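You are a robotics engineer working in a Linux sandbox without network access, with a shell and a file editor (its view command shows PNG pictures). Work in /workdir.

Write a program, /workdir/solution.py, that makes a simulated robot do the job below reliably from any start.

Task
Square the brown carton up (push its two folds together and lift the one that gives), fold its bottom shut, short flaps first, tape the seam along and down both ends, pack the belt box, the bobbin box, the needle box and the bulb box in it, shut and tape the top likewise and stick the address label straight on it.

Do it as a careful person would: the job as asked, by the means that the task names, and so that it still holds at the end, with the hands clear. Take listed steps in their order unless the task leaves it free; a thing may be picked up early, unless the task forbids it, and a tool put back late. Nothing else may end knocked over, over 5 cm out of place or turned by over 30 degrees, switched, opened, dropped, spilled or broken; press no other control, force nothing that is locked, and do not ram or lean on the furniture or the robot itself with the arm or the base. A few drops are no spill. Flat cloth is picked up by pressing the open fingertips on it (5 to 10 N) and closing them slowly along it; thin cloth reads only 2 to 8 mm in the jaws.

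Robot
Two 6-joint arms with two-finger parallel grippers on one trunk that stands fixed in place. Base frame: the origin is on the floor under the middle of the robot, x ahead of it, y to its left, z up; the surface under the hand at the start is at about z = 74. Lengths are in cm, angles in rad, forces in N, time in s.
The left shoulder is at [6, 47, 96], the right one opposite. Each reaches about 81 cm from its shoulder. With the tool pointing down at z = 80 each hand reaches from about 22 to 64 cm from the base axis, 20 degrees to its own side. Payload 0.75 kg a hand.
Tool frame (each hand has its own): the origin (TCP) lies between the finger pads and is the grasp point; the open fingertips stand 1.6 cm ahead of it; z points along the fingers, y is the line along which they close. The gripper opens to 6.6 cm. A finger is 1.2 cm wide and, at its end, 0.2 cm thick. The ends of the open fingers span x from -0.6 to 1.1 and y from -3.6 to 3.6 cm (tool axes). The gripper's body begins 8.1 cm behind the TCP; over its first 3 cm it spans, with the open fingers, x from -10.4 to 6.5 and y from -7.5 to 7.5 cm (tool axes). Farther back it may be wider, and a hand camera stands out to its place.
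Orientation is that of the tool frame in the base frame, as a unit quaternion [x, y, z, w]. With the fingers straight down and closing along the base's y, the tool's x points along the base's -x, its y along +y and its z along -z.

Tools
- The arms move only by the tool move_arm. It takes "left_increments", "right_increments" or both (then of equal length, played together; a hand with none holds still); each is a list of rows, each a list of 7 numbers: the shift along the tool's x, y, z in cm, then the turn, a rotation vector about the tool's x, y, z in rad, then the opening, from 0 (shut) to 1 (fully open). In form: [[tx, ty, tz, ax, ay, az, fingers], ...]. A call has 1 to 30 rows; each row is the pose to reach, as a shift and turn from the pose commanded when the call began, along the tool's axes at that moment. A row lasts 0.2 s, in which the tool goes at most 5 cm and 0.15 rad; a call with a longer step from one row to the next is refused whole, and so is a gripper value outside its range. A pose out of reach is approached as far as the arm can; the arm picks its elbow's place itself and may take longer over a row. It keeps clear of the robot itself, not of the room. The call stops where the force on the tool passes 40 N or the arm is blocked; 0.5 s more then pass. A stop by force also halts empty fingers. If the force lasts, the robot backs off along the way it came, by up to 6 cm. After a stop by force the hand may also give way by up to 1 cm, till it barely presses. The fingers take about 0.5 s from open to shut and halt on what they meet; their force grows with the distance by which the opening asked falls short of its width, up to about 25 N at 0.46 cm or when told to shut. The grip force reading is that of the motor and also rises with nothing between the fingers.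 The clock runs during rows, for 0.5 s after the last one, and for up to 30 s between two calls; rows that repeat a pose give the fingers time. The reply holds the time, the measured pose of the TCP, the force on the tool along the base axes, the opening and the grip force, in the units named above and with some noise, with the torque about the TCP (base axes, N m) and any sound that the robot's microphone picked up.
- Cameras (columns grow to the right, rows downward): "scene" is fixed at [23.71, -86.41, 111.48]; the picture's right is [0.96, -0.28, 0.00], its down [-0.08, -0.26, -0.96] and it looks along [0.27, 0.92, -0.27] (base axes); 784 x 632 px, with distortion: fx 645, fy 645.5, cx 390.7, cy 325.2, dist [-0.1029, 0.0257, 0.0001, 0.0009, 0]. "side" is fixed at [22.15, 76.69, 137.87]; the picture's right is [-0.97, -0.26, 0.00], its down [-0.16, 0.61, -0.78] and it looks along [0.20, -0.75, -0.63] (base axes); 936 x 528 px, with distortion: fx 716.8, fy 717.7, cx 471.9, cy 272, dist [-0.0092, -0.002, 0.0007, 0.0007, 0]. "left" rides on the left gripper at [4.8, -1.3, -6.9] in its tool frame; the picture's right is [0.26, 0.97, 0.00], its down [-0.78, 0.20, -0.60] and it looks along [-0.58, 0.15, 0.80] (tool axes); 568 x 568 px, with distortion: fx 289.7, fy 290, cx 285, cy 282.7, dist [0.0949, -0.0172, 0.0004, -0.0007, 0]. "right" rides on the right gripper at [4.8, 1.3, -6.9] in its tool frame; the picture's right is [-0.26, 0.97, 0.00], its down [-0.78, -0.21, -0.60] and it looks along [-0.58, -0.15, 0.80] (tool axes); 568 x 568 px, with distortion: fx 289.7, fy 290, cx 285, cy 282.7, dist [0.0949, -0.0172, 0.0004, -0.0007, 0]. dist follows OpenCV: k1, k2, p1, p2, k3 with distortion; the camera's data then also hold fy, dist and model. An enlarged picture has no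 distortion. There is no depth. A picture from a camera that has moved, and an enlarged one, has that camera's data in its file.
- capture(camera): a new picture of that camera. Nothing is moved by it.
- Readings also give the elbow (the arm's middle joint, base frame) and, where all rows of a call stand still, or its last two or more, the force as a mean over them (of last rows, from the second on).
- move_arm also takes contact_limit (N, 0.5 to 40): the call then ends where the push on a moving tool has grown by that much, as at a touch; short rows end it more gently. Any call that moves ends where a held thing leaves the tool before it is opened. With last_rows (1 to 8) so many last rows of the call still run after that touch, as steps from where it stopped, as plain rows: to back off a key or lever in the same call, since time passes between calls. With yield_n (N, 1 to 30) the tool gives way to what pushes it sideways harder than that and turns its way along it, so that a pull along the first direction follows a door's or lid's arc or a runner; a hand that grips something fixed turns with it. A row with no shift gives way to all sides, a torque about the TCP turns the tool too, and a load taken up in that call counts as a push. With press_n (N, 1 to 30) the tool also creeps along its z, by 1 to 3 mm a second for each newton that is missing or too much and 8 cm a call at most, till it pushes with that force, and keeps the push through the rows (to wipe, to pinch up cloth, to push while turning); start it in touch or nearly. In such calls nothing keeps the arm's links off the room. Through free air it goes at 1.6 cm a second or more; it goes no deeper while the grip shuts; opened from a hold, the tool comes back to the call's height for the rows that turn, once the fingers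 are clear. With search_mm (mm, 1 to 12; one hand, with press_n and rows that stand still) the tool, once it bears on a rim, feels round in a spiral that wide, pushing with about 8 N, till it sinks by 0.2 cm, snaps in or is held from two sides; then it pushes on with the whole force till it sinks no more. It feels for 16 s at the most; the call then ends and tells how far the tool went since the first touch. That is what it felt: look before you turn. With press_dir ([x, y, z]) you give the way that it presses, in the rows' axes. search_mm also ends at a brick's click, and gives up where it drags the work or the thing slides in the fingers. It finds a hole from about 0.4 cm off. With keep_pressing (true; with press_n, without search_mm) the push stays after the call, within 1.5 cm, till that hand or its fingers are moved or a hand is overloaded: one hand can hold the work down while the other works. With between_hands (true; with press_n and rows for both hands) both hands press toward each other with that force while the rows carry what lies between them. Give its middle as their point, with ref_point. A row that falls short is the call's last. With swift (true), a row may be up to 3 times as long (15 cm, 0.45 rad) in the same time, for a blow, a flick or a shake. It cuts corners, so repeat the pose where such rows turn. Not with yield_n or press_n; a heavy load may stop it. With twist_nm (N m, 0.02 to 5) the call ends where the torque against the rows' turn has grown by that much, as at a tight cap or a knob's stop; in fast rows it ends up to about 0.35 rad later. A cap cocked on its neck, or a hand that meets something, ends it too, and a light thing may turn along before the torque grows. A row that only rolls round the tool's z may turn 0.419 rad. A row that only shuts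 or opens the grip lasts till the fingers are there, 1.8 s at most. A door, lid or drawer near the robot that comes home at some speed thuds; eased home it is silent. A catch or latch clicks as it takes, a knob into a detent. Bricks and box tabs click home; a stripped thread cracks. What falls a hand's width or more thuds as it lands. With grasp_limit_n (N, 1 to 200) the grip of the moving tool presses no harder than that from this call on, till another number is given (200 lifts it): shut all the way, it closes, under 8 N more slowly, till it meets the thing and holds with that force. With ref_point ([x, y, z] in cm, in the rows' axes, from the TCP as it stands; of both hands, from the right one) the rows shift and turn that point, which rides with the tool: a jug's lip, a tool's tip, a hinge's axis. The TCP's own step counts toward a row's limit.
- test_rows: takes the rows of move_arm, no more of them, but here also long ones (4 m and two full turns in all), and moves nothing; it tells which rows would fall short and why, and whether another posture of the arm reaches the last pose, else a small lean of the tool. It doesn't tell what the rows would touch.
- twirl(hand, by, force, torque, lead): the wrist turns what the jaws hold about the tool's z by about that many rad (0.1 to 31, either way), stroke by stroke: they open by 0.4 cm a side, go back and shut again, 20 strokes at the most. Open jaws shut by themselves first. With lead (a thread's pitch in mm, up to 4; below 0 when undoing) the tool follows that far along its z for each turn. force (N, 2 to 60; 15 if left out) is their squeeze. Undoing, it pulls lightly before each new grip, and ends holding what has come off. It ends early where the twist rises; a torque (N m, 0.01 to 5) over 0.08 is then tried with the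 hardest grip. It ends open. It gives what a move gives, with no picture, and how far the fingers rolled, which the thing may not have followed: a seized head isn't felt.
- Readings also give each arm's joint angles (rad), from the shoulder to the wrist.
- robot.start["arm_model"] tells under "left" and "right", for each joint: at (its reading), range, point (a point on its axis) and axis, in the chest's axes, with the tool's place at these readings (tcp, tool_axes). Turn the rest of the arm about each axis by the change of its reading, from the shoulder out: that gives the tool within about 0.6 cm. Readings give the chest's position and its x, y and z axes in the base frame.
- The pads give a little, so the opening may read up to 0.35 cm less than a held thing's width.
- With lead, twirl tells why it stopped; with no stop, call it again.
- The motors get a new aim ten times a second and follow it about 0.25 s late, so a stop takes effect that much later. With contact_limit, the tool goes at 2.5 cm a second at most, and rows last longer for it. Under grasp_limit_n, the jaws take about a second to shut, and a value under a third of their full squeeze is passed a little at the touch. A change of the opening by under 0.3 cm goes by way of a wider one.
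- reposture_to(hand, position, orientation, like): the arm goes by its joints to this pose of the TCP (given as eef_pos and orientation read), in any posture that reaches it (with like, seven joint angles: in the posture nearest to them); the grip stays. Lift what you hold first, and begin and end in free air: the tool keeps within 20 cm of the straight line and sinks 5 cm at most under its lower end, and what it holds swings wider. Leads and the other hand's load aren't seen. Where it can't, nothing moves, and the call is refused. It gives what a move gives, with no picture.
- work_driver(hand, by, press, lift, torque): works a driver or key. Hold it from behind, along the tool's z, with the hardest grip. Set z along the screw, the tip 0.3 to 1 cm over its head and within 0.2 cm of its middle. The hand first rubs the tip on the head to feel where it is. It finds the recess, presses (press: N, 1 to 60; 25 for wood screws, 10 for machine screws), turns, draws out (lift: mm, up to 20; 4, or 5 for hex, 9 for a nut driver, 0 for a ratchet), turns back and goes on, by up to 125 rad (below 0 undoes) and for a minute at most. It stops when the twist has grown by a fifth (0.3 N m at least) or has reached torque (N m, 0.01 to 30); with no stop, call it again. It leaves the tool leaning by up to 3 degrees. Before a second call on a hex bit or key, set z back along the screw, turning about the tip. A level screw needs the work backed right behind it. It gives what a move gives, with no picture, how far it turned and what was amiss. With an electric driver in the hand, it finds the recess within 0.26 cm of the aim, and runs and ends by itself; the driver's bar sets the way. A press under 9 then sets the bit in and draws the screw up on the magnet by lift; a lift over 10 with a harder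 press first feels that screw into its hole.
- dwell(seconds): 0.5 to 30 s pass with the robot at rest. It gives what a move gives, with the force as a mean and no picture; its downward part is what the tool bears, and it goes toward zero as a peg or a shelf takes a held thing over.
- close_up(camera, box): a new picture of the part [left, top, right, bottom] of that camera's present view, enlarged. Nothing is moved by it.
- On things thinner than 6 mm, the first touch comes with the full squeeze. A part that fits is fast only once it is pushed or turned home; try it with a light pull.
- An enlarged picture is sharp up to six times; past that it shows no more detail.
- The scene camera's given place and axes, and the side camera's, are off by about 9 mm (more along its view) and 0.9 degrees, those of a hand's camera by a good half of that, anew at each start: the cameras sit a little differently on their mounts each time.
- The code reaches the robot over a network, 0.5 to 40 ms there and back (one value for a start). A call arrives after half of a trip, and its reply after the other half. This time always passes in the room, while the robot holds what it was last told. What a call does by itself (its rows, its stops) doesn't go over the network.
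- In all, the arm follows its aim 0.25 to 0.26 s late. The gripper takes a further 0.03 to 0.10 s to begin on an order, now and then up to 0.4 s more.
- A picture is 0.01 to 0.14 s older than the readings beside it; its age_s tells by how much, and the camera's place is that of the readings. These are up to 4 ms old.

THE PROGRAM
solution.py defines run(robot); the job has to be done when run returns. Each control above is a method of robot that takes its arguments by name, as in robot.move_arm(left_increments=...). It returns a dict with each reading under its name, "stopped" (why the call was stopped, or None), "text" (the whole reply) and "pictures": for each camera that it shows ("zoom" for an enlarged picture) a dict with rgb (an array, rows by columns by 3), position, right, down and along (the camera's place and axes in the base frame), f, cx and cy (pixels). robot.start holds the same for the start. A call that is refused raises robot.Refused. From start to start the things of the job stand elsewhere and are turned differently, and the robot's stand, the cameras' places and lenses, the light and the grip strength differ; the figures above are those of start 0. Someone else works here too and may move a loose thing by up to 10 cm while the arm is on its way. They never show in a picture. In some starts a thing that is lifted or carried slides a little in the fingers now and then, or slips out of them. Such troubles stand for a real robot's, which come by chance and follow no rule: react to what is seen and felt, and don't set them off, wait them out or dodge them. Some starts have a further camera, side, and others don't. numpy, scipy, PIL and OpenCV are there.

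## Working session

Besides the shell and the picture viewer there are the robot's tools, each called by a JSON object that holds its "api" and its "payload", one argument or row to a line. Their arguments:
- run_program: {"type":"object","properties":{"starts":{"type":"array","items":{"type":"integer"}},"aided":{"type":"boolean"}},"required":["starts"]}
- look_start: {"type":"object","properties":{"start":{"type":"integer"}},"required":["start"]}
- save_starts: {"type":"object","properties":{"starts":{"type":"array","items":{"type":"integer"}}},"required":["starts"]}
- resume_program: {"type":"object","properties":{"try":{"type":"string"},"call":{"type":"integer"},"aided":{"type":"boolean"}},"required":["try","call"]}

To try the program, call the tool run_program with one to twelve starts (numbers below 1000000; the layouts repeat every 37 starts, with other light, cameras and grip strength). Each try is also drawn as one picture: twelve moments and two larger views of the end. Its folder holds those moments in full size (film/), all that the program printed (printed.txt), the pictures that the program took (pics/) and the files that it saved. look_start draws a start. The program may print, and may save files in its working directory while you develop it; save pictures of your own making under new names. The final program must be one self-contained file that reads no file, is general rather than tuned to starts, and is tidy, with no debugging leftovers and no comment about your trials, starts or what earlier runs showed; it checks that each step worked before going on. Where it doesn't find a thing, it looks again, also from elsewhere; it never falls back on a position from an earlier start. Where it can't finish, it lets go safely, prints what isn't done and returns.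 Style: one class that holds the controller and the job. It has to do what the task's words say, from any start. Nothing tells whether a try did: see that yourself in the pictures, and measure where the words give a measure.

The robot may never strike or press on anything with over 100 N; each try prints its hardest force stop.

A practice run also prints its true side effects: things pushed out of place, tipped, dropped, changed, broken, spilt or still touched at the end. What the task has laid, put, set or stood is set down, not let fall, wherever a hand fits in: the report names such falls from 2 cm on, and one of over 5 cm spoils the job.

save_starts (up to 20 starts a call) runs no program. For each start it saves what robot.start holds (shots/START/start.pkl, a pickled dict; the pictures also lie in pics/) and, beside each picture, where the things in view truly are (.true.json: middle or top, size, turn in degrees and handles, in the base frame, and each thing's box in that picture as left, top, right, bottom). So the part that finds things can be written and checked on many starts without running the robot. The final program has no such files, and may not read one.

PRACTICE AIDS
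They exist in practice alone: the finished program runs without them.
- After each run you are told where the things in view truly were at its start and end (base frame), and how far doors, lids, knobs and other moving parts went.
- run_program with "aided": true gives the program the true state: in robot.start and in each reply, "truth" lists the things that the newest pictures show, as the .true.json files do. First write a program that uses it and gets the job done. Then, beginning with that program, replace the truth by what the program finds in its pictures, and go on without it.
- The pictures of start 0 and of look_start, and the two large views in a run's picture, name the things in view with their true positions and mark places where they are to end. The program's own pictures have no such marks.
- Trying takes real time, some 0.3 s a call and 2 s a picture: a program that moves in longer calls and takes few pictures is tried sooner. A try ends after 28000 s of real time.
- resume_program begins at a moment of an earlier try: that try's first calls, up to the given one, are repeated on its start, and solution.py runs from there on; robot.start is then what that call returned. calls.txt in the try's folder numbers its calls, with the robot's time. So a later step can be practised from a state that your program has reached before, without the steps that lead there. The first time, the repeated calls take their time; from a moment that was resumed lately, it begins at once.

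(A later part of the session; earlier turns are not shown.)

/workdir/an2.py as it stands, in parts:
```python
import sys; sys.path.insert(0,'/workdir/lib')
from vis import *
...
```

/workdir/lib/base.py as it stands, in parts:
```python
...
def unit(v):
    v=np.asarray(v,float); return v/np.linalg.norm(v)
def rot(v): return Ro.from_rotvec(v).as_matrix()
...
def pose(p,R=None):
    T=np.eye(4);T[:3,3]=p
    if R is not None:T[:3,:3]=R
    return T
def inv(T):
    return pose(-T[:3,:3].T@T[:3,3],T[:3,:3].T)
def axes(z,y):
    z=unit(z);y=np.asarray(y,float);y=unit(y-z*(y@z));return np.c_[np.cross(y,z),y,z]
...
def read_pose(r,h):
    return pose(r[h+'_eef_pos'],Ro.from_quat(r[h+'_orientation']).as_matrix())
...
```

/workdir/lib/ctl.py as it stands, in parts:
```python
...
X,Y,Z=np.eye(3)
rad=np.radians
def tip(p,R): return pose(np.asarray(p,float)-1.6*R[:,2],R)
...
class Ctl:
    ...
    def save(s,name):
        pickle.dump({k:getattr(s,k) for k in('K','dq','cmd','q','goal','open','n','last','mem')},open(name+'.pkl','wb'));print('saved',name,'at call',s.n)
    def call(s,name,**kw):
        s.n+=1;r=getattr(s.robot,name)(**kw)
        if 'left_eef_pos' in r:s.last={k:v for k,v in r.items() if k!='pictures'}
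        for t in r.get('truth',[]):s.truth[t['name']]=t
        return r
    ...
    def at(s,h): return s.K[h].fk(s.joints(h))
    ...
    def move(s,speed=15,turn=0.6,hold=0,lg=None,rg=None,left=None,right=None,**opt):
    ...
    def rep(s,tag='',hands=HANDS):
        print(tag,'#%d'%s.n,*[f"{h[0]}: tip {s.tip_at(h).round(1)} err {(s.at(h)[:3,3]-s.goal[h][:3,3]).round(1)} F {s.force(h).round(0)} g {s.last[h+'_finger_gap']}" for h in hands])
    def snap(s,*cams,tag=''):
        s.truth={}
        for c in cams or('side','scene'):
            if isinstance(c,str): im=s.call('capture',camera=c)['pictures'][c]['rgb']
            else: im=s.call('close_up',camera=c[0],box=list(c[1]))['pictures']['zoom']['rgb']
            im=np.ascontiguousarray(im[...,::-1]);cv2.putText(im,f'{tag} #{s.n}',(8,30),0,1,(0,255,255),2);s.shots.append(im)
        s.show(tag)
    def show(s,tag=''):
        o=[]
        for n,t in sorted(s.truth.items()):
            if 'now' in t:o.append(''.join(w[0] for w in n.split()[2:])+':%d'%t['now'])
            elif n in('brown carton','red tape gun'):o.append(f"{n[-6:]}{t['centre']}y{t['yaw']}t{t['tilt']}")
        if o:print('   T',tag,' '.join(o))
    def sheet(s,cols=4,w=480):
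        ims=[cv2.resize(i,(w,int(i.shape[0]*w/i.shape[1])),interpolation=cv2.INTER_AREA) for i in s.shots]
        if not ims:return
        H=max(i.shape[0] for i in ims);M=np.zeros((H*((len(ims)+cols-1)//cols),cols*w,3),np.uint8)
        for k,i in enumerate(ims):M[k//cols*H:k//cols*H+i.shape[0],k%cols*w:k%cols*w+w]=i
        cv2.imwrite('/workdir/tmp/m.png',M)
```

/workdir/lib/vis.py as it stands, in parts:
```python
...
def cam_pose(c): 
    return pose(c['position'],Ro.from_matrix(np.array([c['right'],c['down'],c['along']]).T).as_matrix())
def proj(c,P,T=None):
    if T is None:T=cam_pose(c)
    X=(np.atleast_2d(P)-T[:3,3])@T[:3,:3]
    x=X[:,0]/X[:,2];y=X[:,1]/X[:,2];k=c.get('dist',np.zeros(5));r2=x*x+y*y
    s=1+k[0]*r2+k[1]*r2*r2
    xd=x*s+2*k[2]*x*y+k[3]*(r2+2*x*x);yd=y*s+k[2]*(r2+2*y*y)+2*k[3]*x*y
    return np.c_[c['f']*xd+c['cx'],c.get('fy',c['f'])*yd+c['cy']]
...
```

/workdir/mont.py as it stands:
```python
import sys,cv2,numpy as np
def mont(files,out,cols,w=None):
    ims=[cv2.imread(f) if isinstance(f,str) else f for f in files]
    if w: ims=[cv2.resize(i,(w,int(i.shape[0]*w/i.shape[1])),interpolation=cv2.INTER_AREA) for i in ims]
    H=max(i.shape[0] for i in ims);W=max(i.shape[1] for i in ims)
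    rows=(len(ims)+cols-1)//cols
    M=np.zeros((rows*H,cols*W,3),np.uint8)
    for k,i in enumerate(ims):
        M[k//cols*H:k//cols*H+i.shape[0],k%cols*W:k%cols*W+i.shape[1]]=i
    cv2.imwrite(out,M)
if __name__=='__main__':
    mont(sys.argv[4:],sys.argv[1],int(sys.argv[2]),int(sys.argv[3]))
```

View /workdir/tmp/m.png

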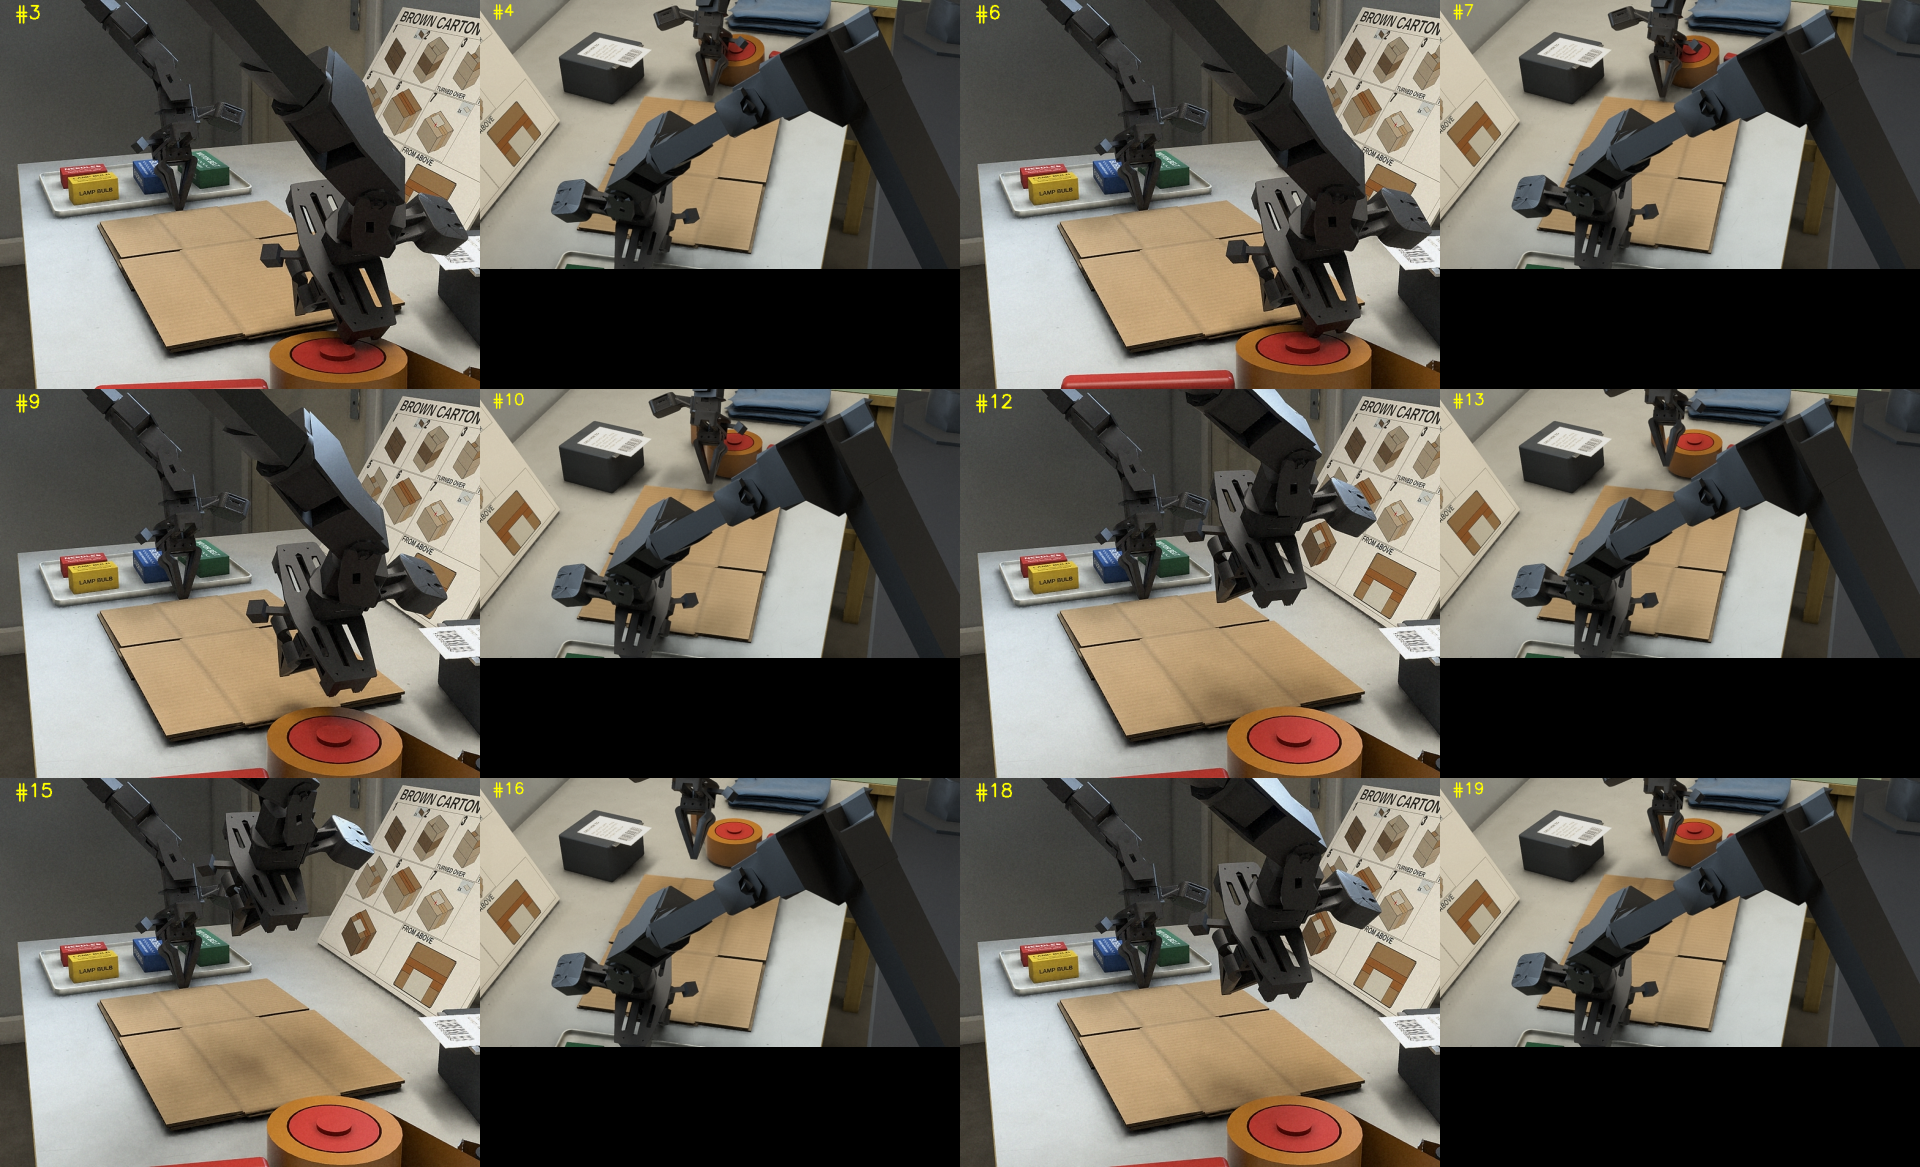

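```bash
cd /workdir; cat > solution.py <<'E'
import sys; sys.path.insert(0,'/workdir/lib')
from ctl import *
SC=('scene',(200,200,600,520));SD=('side',(300,60,660,350))
def run(robot):
    c=Ctl(robot)
    try: job(c)
    finally: c.sheet(4,400)
def job(c):
    yaw=rad(3.3);u=rot([0,0,yaw])@Y;v=rot([0,0,yaw])@X
    B=np.array([47.1,-9.6,74.2]);A=B+22*u
    RL=axes(-Z*np.cos(.45)-u*np.sin(.45),u);RRf=lambda a:axes(-Z*np.cos(a)+u*np.sin(a),u);RR=RRf(.2)
    C=B-15*u
    c.move(left=tip(A+u*1.5+Z*6,RL),right=tip(C-u*2+Z*6,RR),lg=0,rg=0)
    c.move(left=tip(A+u*1.5+Z*0.0,RL),right=tip(C-u*2+Z*0.0,RR),speed=6,hold=1);c.rep('down')
    c.move(left=tip(A+u*0.0+Z*0.0,RL),right=tip(C+u*0.8+Z*0.2,RR),speed=3,hold=1);c.rep('push');c.snap(SC)
    arc=lambda t,r=14:tip(B+r*(-u*np.cos(rad(t))+Z*np.sin(rad(t)))+Z*.2,RRf(.2+rad(t)*.4))
    for a,b in((0,10),(10,25),(25,55),(55,90)):
        c.move(right=[arc(t) for t in np.linspace(a,b,6)[1:]],speed=5);c.rep('arc');c.snap(SC)
    c.save('sq90')
    for a,b in((90,70),(70,50),(50,30)):
        c.move(right=[arc(t) for t in np.linspace(a,b,6)[1:]],speed=5);c.rep('arc');c.snap(SC)
E
```

```text
(no output)
```

{"api": "run_program", "payload": {
  "starts": [0],
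  "aided": true
}}

```text
start 0: the program ran to its end; ended at 20 s after 18 calls; force stops 0; side effects: pk carton is still touched; pk carton right is still touched; pk carton left is still touched; picture: runs/007_start0/film.png
truly, at the start (base frame, cm): brown carton middle [46.5, 1.4, 74.2], turned -87.0 degrees; belt box middle [52.2, 27.6, 75.9], turned -84.0 degrees; brown carton inside top [42.0, 1.1, 81.8], turned -87.0 degrees; bobbin box middle [43.8, 26.5, 75.8], turned -89.0 degrees; needle box middle [33.5, 30.6, 75.6], turned 2.0 degrees; bulb box middle [34.1, 22.1, 76.1], turned 7.0 degrees; address label middle [67.2, -27.2, 81.5], turned -101.0 degrees; brown carton back bottom flap middle [38.5, -14.1, 75.1], turned to 0.0 degrees (shut 90.0, open 0.0); brown carton right bottom flap middle [39.0, -17.6, 74.4], turned to -0.0 degrees (shut 90.0, open 0.0); brown carton back wall middle [47.3, -13.6, 75.1], turned to 178.0 degrees (shut 90.0, open 0.0); brown carton front bottom flap middle [37.6, 0.9, 74.2], turned to 0.0 degrees (shut 90.0, open 0.0); brown carton right wall middle [47.5, -17.1, 74.4], turned to 2.0 degrees (shut 90.0, open 0.0); brown carton left bottom flap middle [37.8, 4.4, 74.8], turned to 0.0 degrees (shut 90.0, open 0.0); order tray middle [42.3, 26.9, 74.6], turned -86.0 degrees; brown carton left wall middle [46.3, 4.9, 74.8], turned to 2.0 degrees (shut 90.0, open 0.0); brown carton back top flap middle [56.2, -13.1, 75.1], turned to 0.0 degrees (shut 90.0, open 0.0)
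truly, at the end (base frame, cm): brown carton middle [47.1, 3.7, 76.4], turned -87.0 degrees; belt box middle [52.2, 27.6, 75.9], turned -84.0 degrees; brown carton inside top [42.6, 5.0, 83.9], turned -87.0 degrees; bobbin box middle [43.8, 26.5, 75.8], turned -89.0 degrees; needle box middle [33.5, 30.6, 75.6], turned 2.0 degrees; bulb box middle [34.1, 22.1, 76.1], turned 7.0 degrees; address label middle [67.2, -27.2, 81.5], turned -101.0 degrees; brown carton left wall middle [46.9, 7.3, 76.3], turned to 2.0 degrees (shut 90.0, open 0.0); brown carton right wall middle [48.1, -14.3, 80.3], turned to 2.0 degrees (shut 90.0, open 0.0); brown carton left top flap middle [55.4, 7.8, 76.3], turned to 0.0 degrees (shut 90.0, open 0.0); brown carton right top flap middle [56.6, -13.9, 80.3], turned to -0.0 degrees (shut 90.0, open 0.0); brown carton back wall middle [47.9, -10.7, 80.3], turned to 178.0 degrees (shut 90.0, open 0.0); brown carton left bottom flap middle [38.5, 6.9, 76.3], turned to 0.0 degrees (shut 90.0, open 0.0); brown carton right bottom flap middle [39.6, -14.7, 80.3], turned to -0.0 degrees (shut 90.0, open 0.0); order tray middle [42.3, 26.9, 74.6], turned -86.0 degrees; brown carton front top flap middle [56.0, 4.2, 76.4], turned to 0.0 degrees (shut 90.0, open 0.0)
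truly, parts that move: brown carton back bottom flap turns from 90 (shut) to 0 (open) degrees: 0 at the start, 0 to 0 on the way, 0 at the end; brown carton right bottom flap turns from 90 (shut) to 0 (open) degrees: -0 at the start, -0 to -0 on the way, -0 at the end; brown carton back wall turns from 90 (shut) to 0 (open) degrees: 178 at the start, 178 to 178 on the way, 178 at the end; brown carton front bottom flap turns from 90 (shut) to 0 (open) degrees: 0 at the start, 0 to 0 on the way, 0 at the end; brown carton right wall turns from 90 (shut) to 0 (open) degrees: 2 at the start, 2 to 2 on the way, 2 at the end; brown carton left bottom flap turns from 90 (shut) to 0 (open) degrees: 0 at the start, 0 to 0 on the way, 0 at the end; brown carton left wall turns from 90 (shut) to 0 (open) degrees: 2 at the start, 2 to 2 on the way, 2 at the end; brown carton back top flap turns from 90 (shut) to 0 (open) degrees: 0 at the start, 0 to 0 on the way, 0 at the end
down #2 l: tip [45.6 13.7 74.5] err [-0.2 -0.2  0.3] F [-8.  4.  4.] g 0.0 r: tip [ 48.3 -26.3  74.7] err [0.2 0.2 0.5] F [1. 0. 3.] g 0.0
push #3 l: tip [46.1 13.1 74.4] err [0.3 0.7 0.2] F [-11.  10.   6.] g 0.0 r: tip [ 48.3 -24.8  74.5] err [ 0.4 -1.   0.1] F [-9. -9.  5.] g 0.0
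   T  carton[46.5, 1.9, 74.2]y-86.0t0 btf:0 bw:178 lbf:0 ltf:0 lw:2 rbf:0 rtf:0 rw:2
arc #5 l: tip [46.1 13.1 74.4] err [0.3 0.7 0.2] F [-10.  11.   6.] g 0.0 r: tip [ 48.2 -24.6  75.8] err [ 0.3 -1.2 -1. ] F [11. -1. -6.] g 0.0
   T  carton[46.5, 2.0, 74.6]y-86.0t2 btf:0 bw:178 lbf:0 ltf:0 lw:2 rbf:0 rtf:0 rw:2
arc #7 l: tip [46.2 13.2 74.4] err [0.4 0.8 0.2] F [-10.  11.   6.] g 0.0 r: tip [ 48.4 -24.1  79.2] err [ 0.6 -1.8 -1.1] F [ 8. -4. -4.] g 0.0
   T  carton[46.6, 2.1, 75.6]y-86.0t7 bw:178 ftf:0 lbf:0 ltf:0 lw:2 rbf:0 rtf:0 rw:2
arc #9 l: tip [46.4 13.5 74.4] err [0.6 1.1 0.2] F [-9. 12.  9.] g 0.0 r: tip [ 49.9 -22.6  84.9] err [ 2.3 -4.9 -0.9] F [  2. -18.   2.] g 0.0
   T  carton[47.2, 2.7, 77.3]y-83.0t16 bw:178 ftf:0 lbf:0 ltf:0 lw:2 rbf:0 rtf:0 rw:2
   ! 11 ['stops so far: 1', 'stopped in row 5 (right hand): the arm was blocked (hand on something outside); the commanded pose is now the measured one']
arc #11 l: tip [46.4 13.5 74.4] err [0.6 1.2 0.2] F [0. 0. 0.] g 0.0 r: tip [ 51.6 -21.9  87.1] err [0. 0. 0.] F [ 2. -1.  0.] g 0.0
   T  carton[47.7, 3.0, 77.9]y-81.0t20 bw:178 ftf:0 lbf:0 ltf:0 lw:2 rbf:0 rtf:0 rw:2
saved sq90 at call 12
   ! 13 ['stops so far: 2', 'stopped in row 11 (right hand): the arm was blocked (hand on something outside); the commanded pose is now the measured one']
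arc #13 l: tip [46.5 14.1 74.4] err [0.7 1.7 0.2] F [-0.  1.  1.] g 0.0 r: tip [ 52.8 -20.8  88.2] err [0. 0. 0.] F [ 1. -0. -1.] g 0.0
   T  carton[48.2, 3.7, 78.2]y-79.0t22 bw:178 ftf:0 lbf:0 ltf:0 lw:2 rbf:0 rtf:0 rw:2
   ! 15 ['stops so far: 2']
arc #15 l: tip [46.8 14.8 74.4] err [1.  2.4 0.3] F [0. 4. 4.] g 0.0 r: tip [ 49.3 -21.3  85.1] err [ 1.7 -2.7 -0. ] F [ 7. -9.  2.] g 0.0
   T  carton[47.3, 4.0, 77.3]y-85.0t16 bw:178 ftf:0 lbf:0 ltf:0 lw:2 rbf:0 rtf:0 rw:2
   ! 17 ['stops so far: 2']
arc #17 l: tip [47.  14.8 74.5] err [1.2 2.4 0.3] F [0. 3. 3.] g 0.0 r: tip [ 48.3 -22.3  82. ] err [ 0.5 -0.6  0.6] F [ 1. -3.  4.] g 0.0
   T  carton[47.1, 3.7, 76.4]y-87.0t12 bw:178 ftf:0 lbf:0 ltf:0 lw:2 rbf:0 rtf:0 rw:2
```

View /workdir/tmp/m.png

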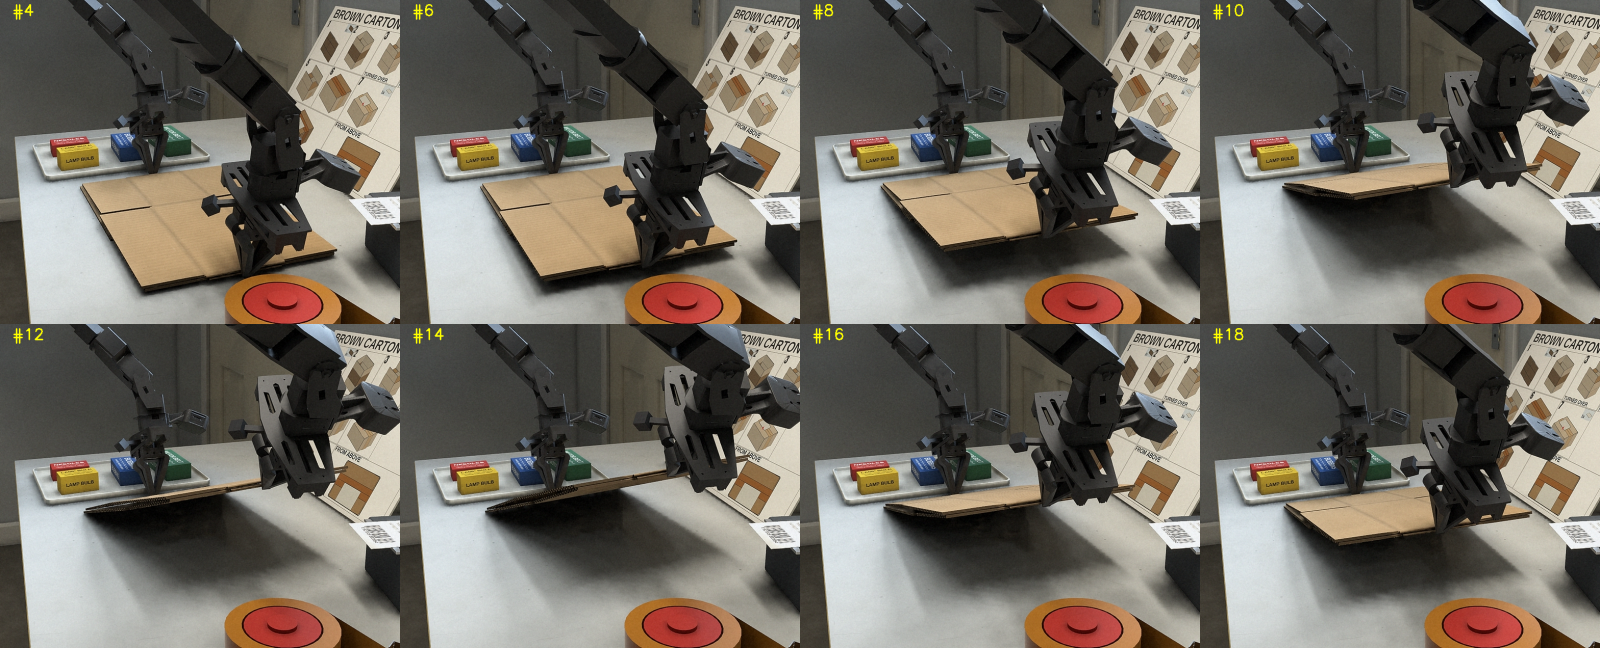

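```bash
cd /workdir
cat > solution.py <<'E'
import sys; sys.path.insert(0,'/workdir/lib')
from ctl import *
def run(robot):
    c=Ctl(robot);pics=[]
    sc=robot.start['pictures']['scene']
    P=np.array([36,-38,104.]);al=unit(P-sc['position'])
    def shot(T,tag):
        c.move(right=T,hold=2);A=c.at('right')
        u=proj(sc,A[:3,3]-A[:3,2]*7)[0];w=200
        pics.append((tag,A,c.call('close_up',camera='scene',box=[int(u[0]-w),int(u[1]-w*.8),int(u[0]+w),int(u[1]+w*.8)])['pictures']['zoom']))
    dn=unit(-Z-al*(-Z@al))
    R=axes(dn,al)
    c.move(rg=0)
    shot(pose(P,R),'y');shot(pose(P,R@rot([0,0,np.pi/2])),'x')
    c.move(rg=1);shot(pose(P,R@rot([0,0,np.pi/2])),'x')
    # gun from above
    for p in ([42,-38,105],[48,-42,100],[52,-42,92]):
        cr=np.array([-0.26,0.97,0]);ca=unit([-0.58,-0.15,0.80]);cr=unit(cr-ca*(cr@ca));M=np.c_[cr,np.cross(ca,cr),ca]
        Rc=np.c_[Y,X,-Z]@rot([0,0,0]);R=Rc@M.T
        c.move(right=pose(np.array(p)-R@[4.8,1.3,-6.9]+[4,0,4],R),hold=2)
        r=c.call('capture',camera='right');c.show();print(c.truth.get('red tape gun'))
        pics.append(('gun',c.at('right')@inv(read_pose(c.last,'right')),r['pictures']['right']))
    pickle.dump(pics,open('/workdir/tmp/pics.pkl','wb'))
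E
cat > an4.py <<'E'
import sys; sys.path.insert(0,'/workdir/lib')
from vis import *
from mont import mont
pics=pickle.load(open('tmp/pics.pkl','rb'));ims=[]
for tag,A,c in pics[:3]:
    s=30;a,z=np.meshgrid(np.arange(-11,11,1/s),np.arange(-22,4,1/s))
    P=A[:3,3]+z.reshape(-1,1)*A[:3,2]+a.reshape(-1,1)*A[:3,0 if tag=='y' else 1]
    u=proj(c,P).astype(np.float32).reshape(*a.shape,2);im=cv2.remap(c['rgb'],u[...,0],u[...,1],1)
    im=(255*(im/255)**.5).astype(np.uint8)[...,::-1].copy()
    for k in range(-10,11,2):cv2.line(im,((k+11)*s,0),((k+11)*s,2000),(0,255,255) if k else (0,0,255),1)
    for k in range(-22,4,2):cv2.line(im,(0,(k+22)*s),(2000,(k+22)*s),(0,255,255) if k else (0,0,255),1)
    ims.append(im)
mont(ims,'tmp/m.png',3)
E
```

```text
(no output)
```

{"api": "run_program", "payload": {
  "starts": [0],
  "aided": true
}}

```text
start 0: the program crashed; ended at 4 s after 3 calls; force stops 0; side effects: none; picture: runs/008_start0/film.png
truly, at the start (base frame, cm): brown carton middle [46.5, 1.4, 74.2], turned -87.0 degrees; belt box middle [52.2, 27.6, 75.9], turned -84.0 degrees; brown carton inside top [42.0, 1.1, 81.8], turned -87.0 degrees; bobbin box middle [43.8, 26.5, 75.8], turned -89.0 degrees; needle box middle [33.5, 30.6, 75.6], turned 2.0 degrees; bulb box middle [34.1, 22.1, 76.1], turned 7.0 degrees; address label middle [67.2, -27.2, 81.5], turned -101.0 degrees; brown carton back bottom flap middle [38.5, -14.1, 75.1], turned to 0.0 degrees (shut 90.0, open 0.0); brown carton right bottom flap middle [39.0, -17.6, 74.4], turned to -0.0 degrees (shut 90.0, open 0.0); brown carton back wall middle [47.3, -13.6, 75.1], turned to 178.0 degrees (shut 90.0, open 0.0); brown carton front bottom flap middle [37.6, 0.9, 74.2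], turned to 0.0 degrees (shut 90.0, open 0.0); brown carton right wall middle [47.5, -17.1, 74.4], turned to 2.0 degrees (shut 90.0, open 0.0); brown carton left bottom flap middle [37.8, 4.4, 74.8], turned to 0.0 degrees (shut 90.0, open 0.0); order tray middle [42.3, 26.9, 74.6], turned -86.0 degrees; brown carton left wall middle [46.3, 4.9, 74.8], turned to 2.0 degrees (shut 90.0, open 0.0); brown carton back top flap middle [56.2, -13.1, 75.1], turned to 0.0 degrees (shut 90.0, open 0.0)
truly, at the end (base frame, cm): brown carton middle [46.5, 1.4, 74.2], turned -87.0 degrees; belt box middle [52.2, 27.6, 75.9], turned -84.0 degrees; brown carton inside top [42.0, 1.1, 81.8], turned -87.0 degrees; bobbin box middle [43.8, 26.5, 75.8], turned -89.0 degrees; needle box middle [33.5, 30.6, 75.6], turned 2.0 degrees; bulb box middle [34.1, 22.1, 76.1], turned 7.0 degrees; address label middle [67.2, -27.2, 81.5], turned -101.0 degrees; red tape gun middle [42.5, -38.8, 76.9], turned -12.0 degrees; order tray middle [42.3, 26.9, 74.6], turned -86.0 degrees; brown carton left bottom flap middle [37.8, 4.4, 74.8], turned to 0.0 degrees (shut 90.0, open 0.0); brown carton left wall middle [46.3, 4.9, 74.8], turned to 2.0 degrees (shut 90.0, open 0.0); brown carton right bottom flap middle [39.0, -17.6, 74.4], turned to -0.0 degrees (shut 90.0, open 0.0); brown carton front bottom flap middle [37.6, 0.9, 74.2], turned to 0.0 degrees (shut 90.0, open 0.0); brown carton back bottom flap middle [38.5, -14.1, 75.1], turned to 0.0 degrees (shut 90.0, open 0.0); brown carton right wall middle [47.5, -17.1, 74.4], turned to 2.0 degrees (shut 90.0, open 0.0); brown carton left top flap middle [54.7, 5.3, 74.8], turned to 0.0 degrees (shut 90.0, open 0.0)
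truly, parts that move: brown carton back bottom flap turns from 90 (shut) to 0 (open) degrees: 0 at the start, 0 to 0 on the way, 0 at the end; brown carton right bottom flap turns from 90 (shut) to 0 (open) degrees: -0 at the start, -0 to -0 on the way, -0 at the end; brown carton back wall turns from 90 (shut) to 0 (open) degrees: 178 at the start, 178 to 178 on the way, 178 at the end; brown carton front bottom flap turns from 90 (shut) to 0 (open) degrees: 0 at the start, 0 to 0 on the way, 0 at the end; brown carton right wall turns from 90 (shut) to 0 (open) degrees: 2 at the start, 2 to 2 on the way, 2 at the end; brown carton left bottom flap turns from 90 (shut) to 0 (open) degrees: 0 at the start, 0 to 0 on the way, 0 at the end; brown carton left wall turns from 90 (shut) to 0 (open) degrees: 2 at the start, 2 to 2 on the way, 2 at the end; brown carton back top flap turns from 90 (shut) to 0 (open) degrees: 0 at the start, 0 to 0 on the way, 0 at the end
Traceback (most recent call last):
  File "solution.py", line 14, in run
    shot(pose(P,R),'y');shot(pose(P,R@rot([0,0,np.pi/2])),'x')
    ~~~~^^^^^^^^^^^^^^^
  File "solution.py", line 10, in shot
    pics.append((tag,A,c.call('close_up',camera='scene',box=[int(u[0]-w),int(u[1]-w*.8),int(u[0]+w),int(u[1]+w*.8)])['pictures']['zoom']))
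                       ~~~~~~^^^^^^^^^^^^^^^^^^^^^^^^^^^^^^^^^^^^^^^^^^^^^^^^^^^^^^^^^^^^^^^^^^^^^^^^^^^^^^^^^^^^^^^
  File "/workdir/lib/ctl.py", line 23, in call
    s.n+=1;r=getattr(s.robot,name)(**kw)
             ~~~~~~~~~~~~~~~~~~~~~^^^^^^
Refused: -2 is not a number from 0 to 632
```

```bash
cd /workdir; python3 an4.py
```

```text
Traceback (most recent call last):
  File "/workdir/an4.py", line 4, in <module>
    pics=pickle.load(open('tmp/pics.pkl','rb'));ims=[]
                     ~~~~^^^^^^^^^^^^^^^^^^^^^
FileNotFoundError: [Errno 2] No such file or directory: 'tmp/pics.pkl'
```

View /workdir/tmp/m.png

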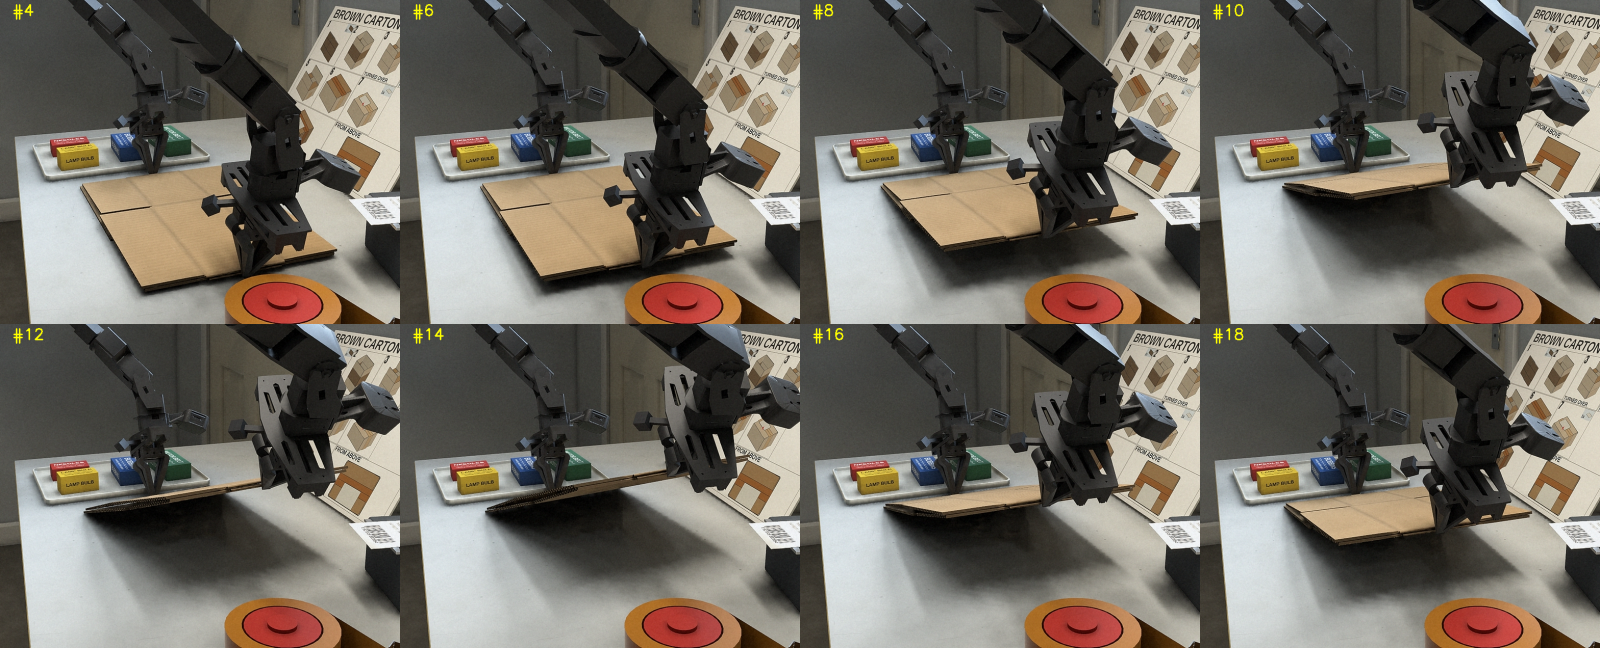

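```bash
cd /workdir; sed -i 's/P=np.array(\[36,-38,104.\])/P=np.array([36,-38,94.])/; s/w=200/w=190/' solution.py
```

```text
(no output)
```

{"api": "run_program", "payload": {
  "starts": [0],
  "aided": true
}}

```text
start 0: the program ran to its end; ended at 19 s after 14 calls; force stops 1, the hardest at 40 N; side effects: none; picture: runs/009_start0/film.png
truly, at the start (base frame, cm): brown carton middle [46.5, 1.4, 74.2], turned -87.0 degrees; belt box middle [52.2, 27.6, 75.9], turned -84.0 degrees; brown carton inside top [42.0, 1.1, 81.8], turned -87.0 degrees; bobbin box middle [43.8, 26.5, 75.8], turned -89.0 degrees; needle box middle [33.5, 30.6, 75.6], turned 2.0 degrees; bulb box middle [34.1, 22.1, 76.1], turned 7.0 degrees; address label middle [67.2, -27.2, 81.5], turned -101.0 degrees; brown carton back bottom flap middle [38.5, -14.1, 75.1], turned to 0.0 degrees (shut 90.0, open 0.0); brown carton right bottom flap middle [39.0, -17.6, 74.4], turned to -0.0 degrees (shut 90.0, open 0.0); brown carton back wall middle [47.3, -13.6, 75.1], turned to 178.0 degrees (shut 90.0, open 0.0); brown carton front bottom flap middle [37.6, 0.9, 74.2], turned to 0.0 degrees (shut 90.0, open 0.0); brown carton right wall middle [47.5, -17.1, 74.4], turned to 2.0 degrees (shut 90.0, open 0.0); brown carton left bottom flap middle [37.8, 4.4, 74.8], turned to 0.0 degrees (shut 90.0, open 0.0); order tray middle [42.3, 26.9, 74.6], turned -86.0 degrees; brown carton left wall middle [46.3, 4.9, 74.8], turned to 2.0 degrees (shut 90.0, open 0.0); brown carton back top flap middle [56.2, -13.1, 75.1], turned to 0.0 degrees (shut 90.0, open 0.0)
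truly, at the end (base frame, cm): brown carton middle [46.5, 1.4, 74.2], turned -87.0 degrees; belt box middle [52.2, 27.6, 75.9], turned -84.0 degrees; brown carton inside top [42.0, 1.1, 81.8], turned -87.0 degrees; bobbin box middle [43.8, 26.5, 75.8], turned -89.0 degrees; needle box middle [33.5, 30.6, 75.6], turned 2.0 degrees; bulb box middle [34.1, 22.1, 76.1], turned 7.0 degrees; address label middle [67.2, -27.2, 81.5], turned -101.0 degrees; red tape gun middle [42.5, -38.8, 76.9], turned -12.0 degrees; label feeder middle [69.8, -27.7, 77.7], turned -101.0 degrees; brown carton right top flap middle [56.0, -16.6, 74.4], turned to -0.0 degrees (shut 90.0, open 0.0); brown carton right wall middle [47.5, -17.1, 74.4], turned to 2.0 degrees (shut 90.0, open 0.0); order tray middle [42.3, 26.9, 74.6], turned -86.0 degrees; folded blue t-shirt middle [42.9, -66.5, 77.1], turned -89.0 degrees; folded blue t-shirt middle [43.9, -66.1, 75.0], turned -91.0 degrees; brown carton back top flap middle [56.2, -13.1, 75.1], turned to 0.0 degrees (shut 90.0, open 0.0); brown carton back wall middle [47.3, -13.6, 75.1], turned to 178.0 degrees (shut 90.0, open 0.0)
truly, parts that move: brown carton back bottom flap turns from 90 (shut) to 0 (open) degrees: 0 at the start, 0 to 0 on the way, 0 at the end; brown carton right bottom flap turns from 90 (shut) to 0 (open) degrees: -0 at the start, -0 to -0 on the way, -0 at the end; brown carton back wall turns from 90 (shut) to 0 (open) degrees: 178 at the start, 178 to 178 on the way, 178 at the end; brown carton front bottom flap turns from 90 (shut) to 0 (open) degrees: 0 at the start, 0 to 0 on the way, 0 at the end; brown carton right wall turns from 90 (shut) to 0 (open) degrees: 2 at the start, 2 to 2 on the way, 2 at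 the end; brown carton left bottom flap turns from 90 (shut) to 0 (open) degrees: 0 at the start, 0 to 0 on the way, 0 at the end; brown carton left wall turns from 90 (shut) to 0 (open) degrees: 2 at the start, 2 to 2 on the way, 2 at the end; brown carton back top flap turns from 90 (shut) to 0 (open) degrees: 0 at the start, 0 to 0 on the way, 0 at the end
   T  carton[46.5, 1.4, 74.2]y-87.0t0 bbf:0 btf:0 bw:178 fbf:0 lbf:0 lw:2 rbf:0 rtf:0 rw:2 pe gun[42.5, -38.8, 76.9]y-12.0t0
{'name': 'red tape gun', 'centre': [42.5, -38.8, 76.9], 'size': [30.7, 12.5, 5.8], 'yaw': -12.0, 'tilt': 0, 'foot_top_z': [74.0, 79.8], 'handles': [[33.0, -38.5, 76.9]]}
IK miss right 0.5 [ 47.84 -39.39  98.83] [ 0.14  0.73  0.83  0.1   2.2  -0.08]
IK miss right 1.7 [ 49.84 -40.72  97.16] [ 0.11  0.83  0.69  0.08  2.2  -0.12]
IK miss right 4.8 [ 51.84 -42.06  95.5 ] [ 0.09  1.01  0.4   0.07  2.2  -0.14]
IK miss right 4.8 [ 51.84 -42.06  95.5 ] [ 0.09  1.01  0.4   0.07  2.2  -0.14]
IK miss right 4.8 [ 51.84 -42.06  95.5 ] [ 0.09  1.01  0.4   0.07  2.2  -0.14]
   ! 11 ['stops so far: 1, the hardest at 40 N', 'stopped in row 5 (right hand): the force on the tool passed its limit at 40 N (the readings are from after the stop); the commanded pose is now the measured one']
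   T  carton[46.5, 1.4, 74.2]y-87.0t0 bbf:0 btf:0 bw:178 fbf:0 lbf:0 lw:2 rbf:0 rtf:0 rw:2 pe gun[42.5, -38.8, 76.9]y-12.0t0
{'name': 'red tape gun', 'centre': [42.5, -38.8, 76.9], 'size': [30.7, 12.5, 5.8], 'yaw': -12.0, 'tilt': 0, 'foot_top_z': [74.0, 79.8], 'handles': [[33.0, -38.5, 76.9]]}
IK miss right 1.0 [ 56.96 -41.48  90.55] [ 0.08  1.06  0.42  0.08  2.1  -0.14]
IK miss right 5.3 [ 56.4  -41.77  89.02] [ 0.08  1.07  0.43  0.07  2.11 -0.15]
IK miss right 7.8 [ 55.84 -42.06  87.5 ] [ 0.08  1.07  0.43  0.05  2.1  -0.16]
IK miss right 7.8 [ 55.84 -42.06  87.5 ] [ 0.08  1.07  0.43  0.05  2.1  -0.16]
IK miss right 7.8 [ 55.84 -42.06  87.5 ] [ 0.08  1.07  0.43  0.05  2.1  -0.16]
   ! 13 ['stops so far: 1, the hardest at 40 N']
   T  carton[46.5, 1.4, 74.2]y-87.0t0 bbf:0 btf:0 bw:178 fbf:0 lbf:0 lw:2 rbf:0 rtf:0 rw:2 pe gun[42.5, -38.8, 76.9]y-12.0t0
{'name': 'red tape gun', 'centre': [42.5, -38.8, 76.9], 'size': [30.7, 12.5, 5.8], 'yaw': -12.0, 'tilt': 0, 'foot_top_z': [74.0, 79.8], 'handles': [[33.0, -38.5, 76.9]]}
```

```bash
cd /workdir; rm tmp/m.png; python3 an4.py
```

```text
(no output)
```

View /workdir/tmp/m.png

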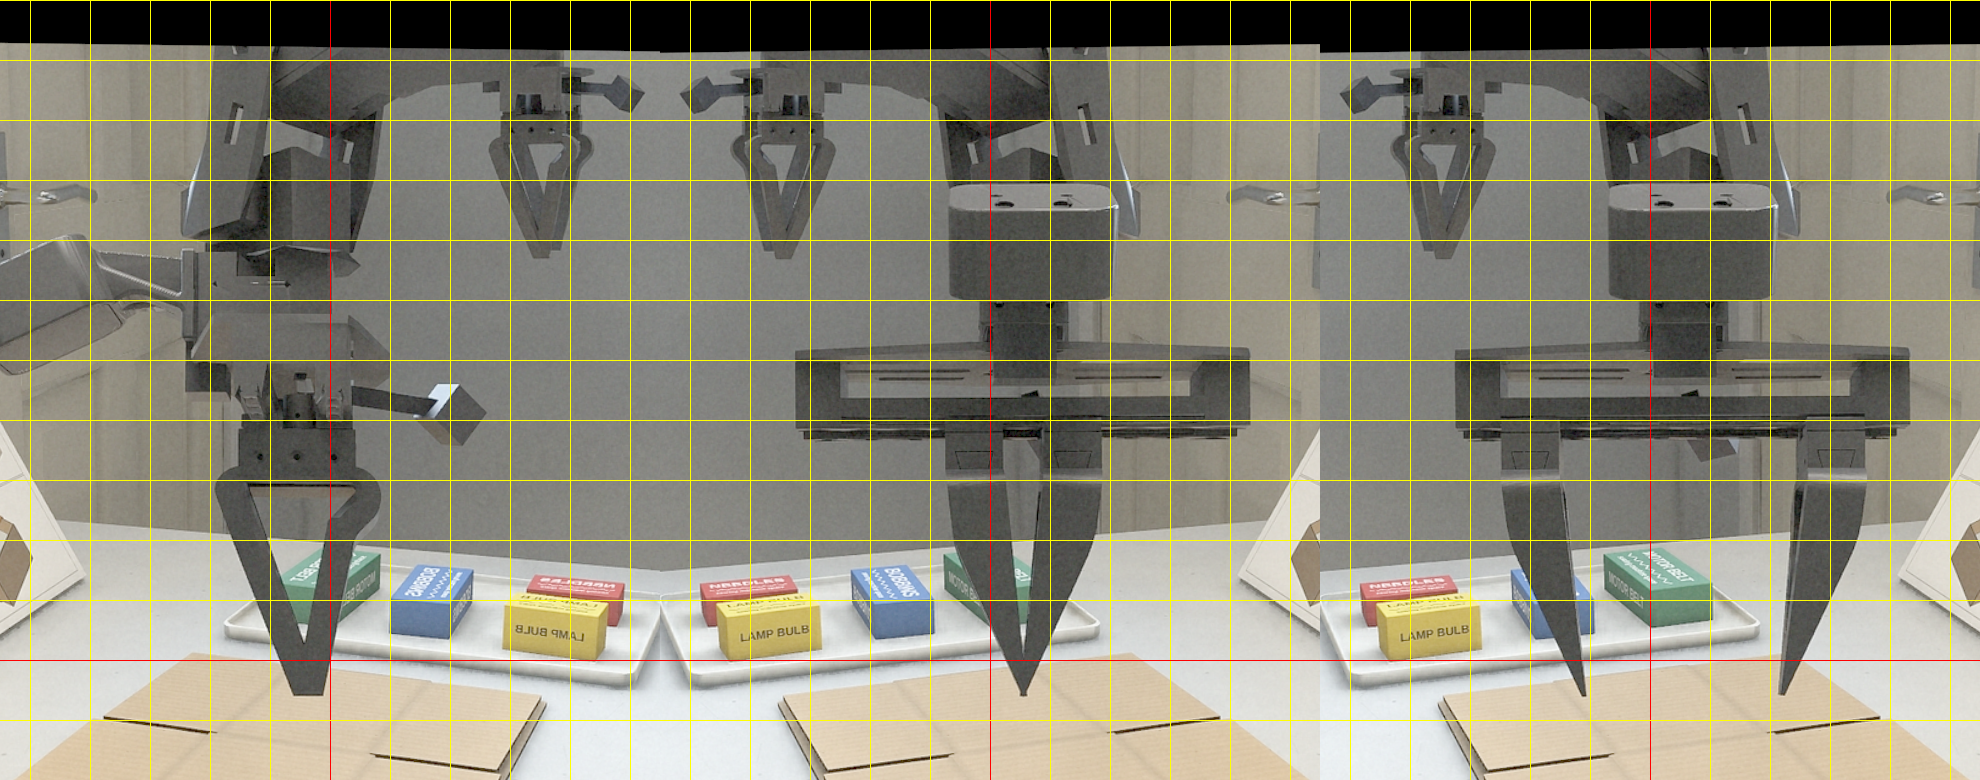

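```bash
cd /workdir
cat > an4.py <<'E'
import sys; sys.path.insert(0,'/workdir/lib')
from vis import *
from mont import mont
pics=pickle.load(open('tmp/pics.pkl','rb'));ims=[]
G=pose([42.5,-38.8,0],rot([0,0,np.radians(-12)]))
for (tag,E,c),z in ((pics[3],79.6),(pics[4],79.6),(pics[4],74.3)):
    s=24;a,b=np.meshgrid(np.arange(-17,18,1/s),np.arange(8,-8,-1/s))
    P=np.c_[a.ravel(),b.ravel(),np.full(a.size,z)]@G[:3,:3].T+G[:3,3]
    u=proj(c,P,E@cam_pose(c)).astype(np.float32).reshape(*a.shape,2);im=cv2.remap(c['rgb'],u[...,0],u[...,1],1)
    im=(255*(im/255)**.7).astype(np.uint8)[...,::-1].copy()
    for k in range(-16,18,2):cv2.line(im,((k+17)*s,0),((k+17)*s,2000),(255,255,0) if k else (255,0,0),1)
    for k in range(-8,8,2):cv2.line(im,(0,(8-k)*s),(2000,(8-k)*s),(255,255,0) if k else (255,0,0),1)
    ims.append(im);print((E@cam_pose(c))[:3,3])
mont(ims,'tmp/m.png',2)
E
python3 an4.py
```

```text
[ 46.16900283 -38.15050913 108.84943794]
[ 55.10793321 -41.45913792  99.95493536]
[ 55.10793321 -41.45913792  99.95493536]
```

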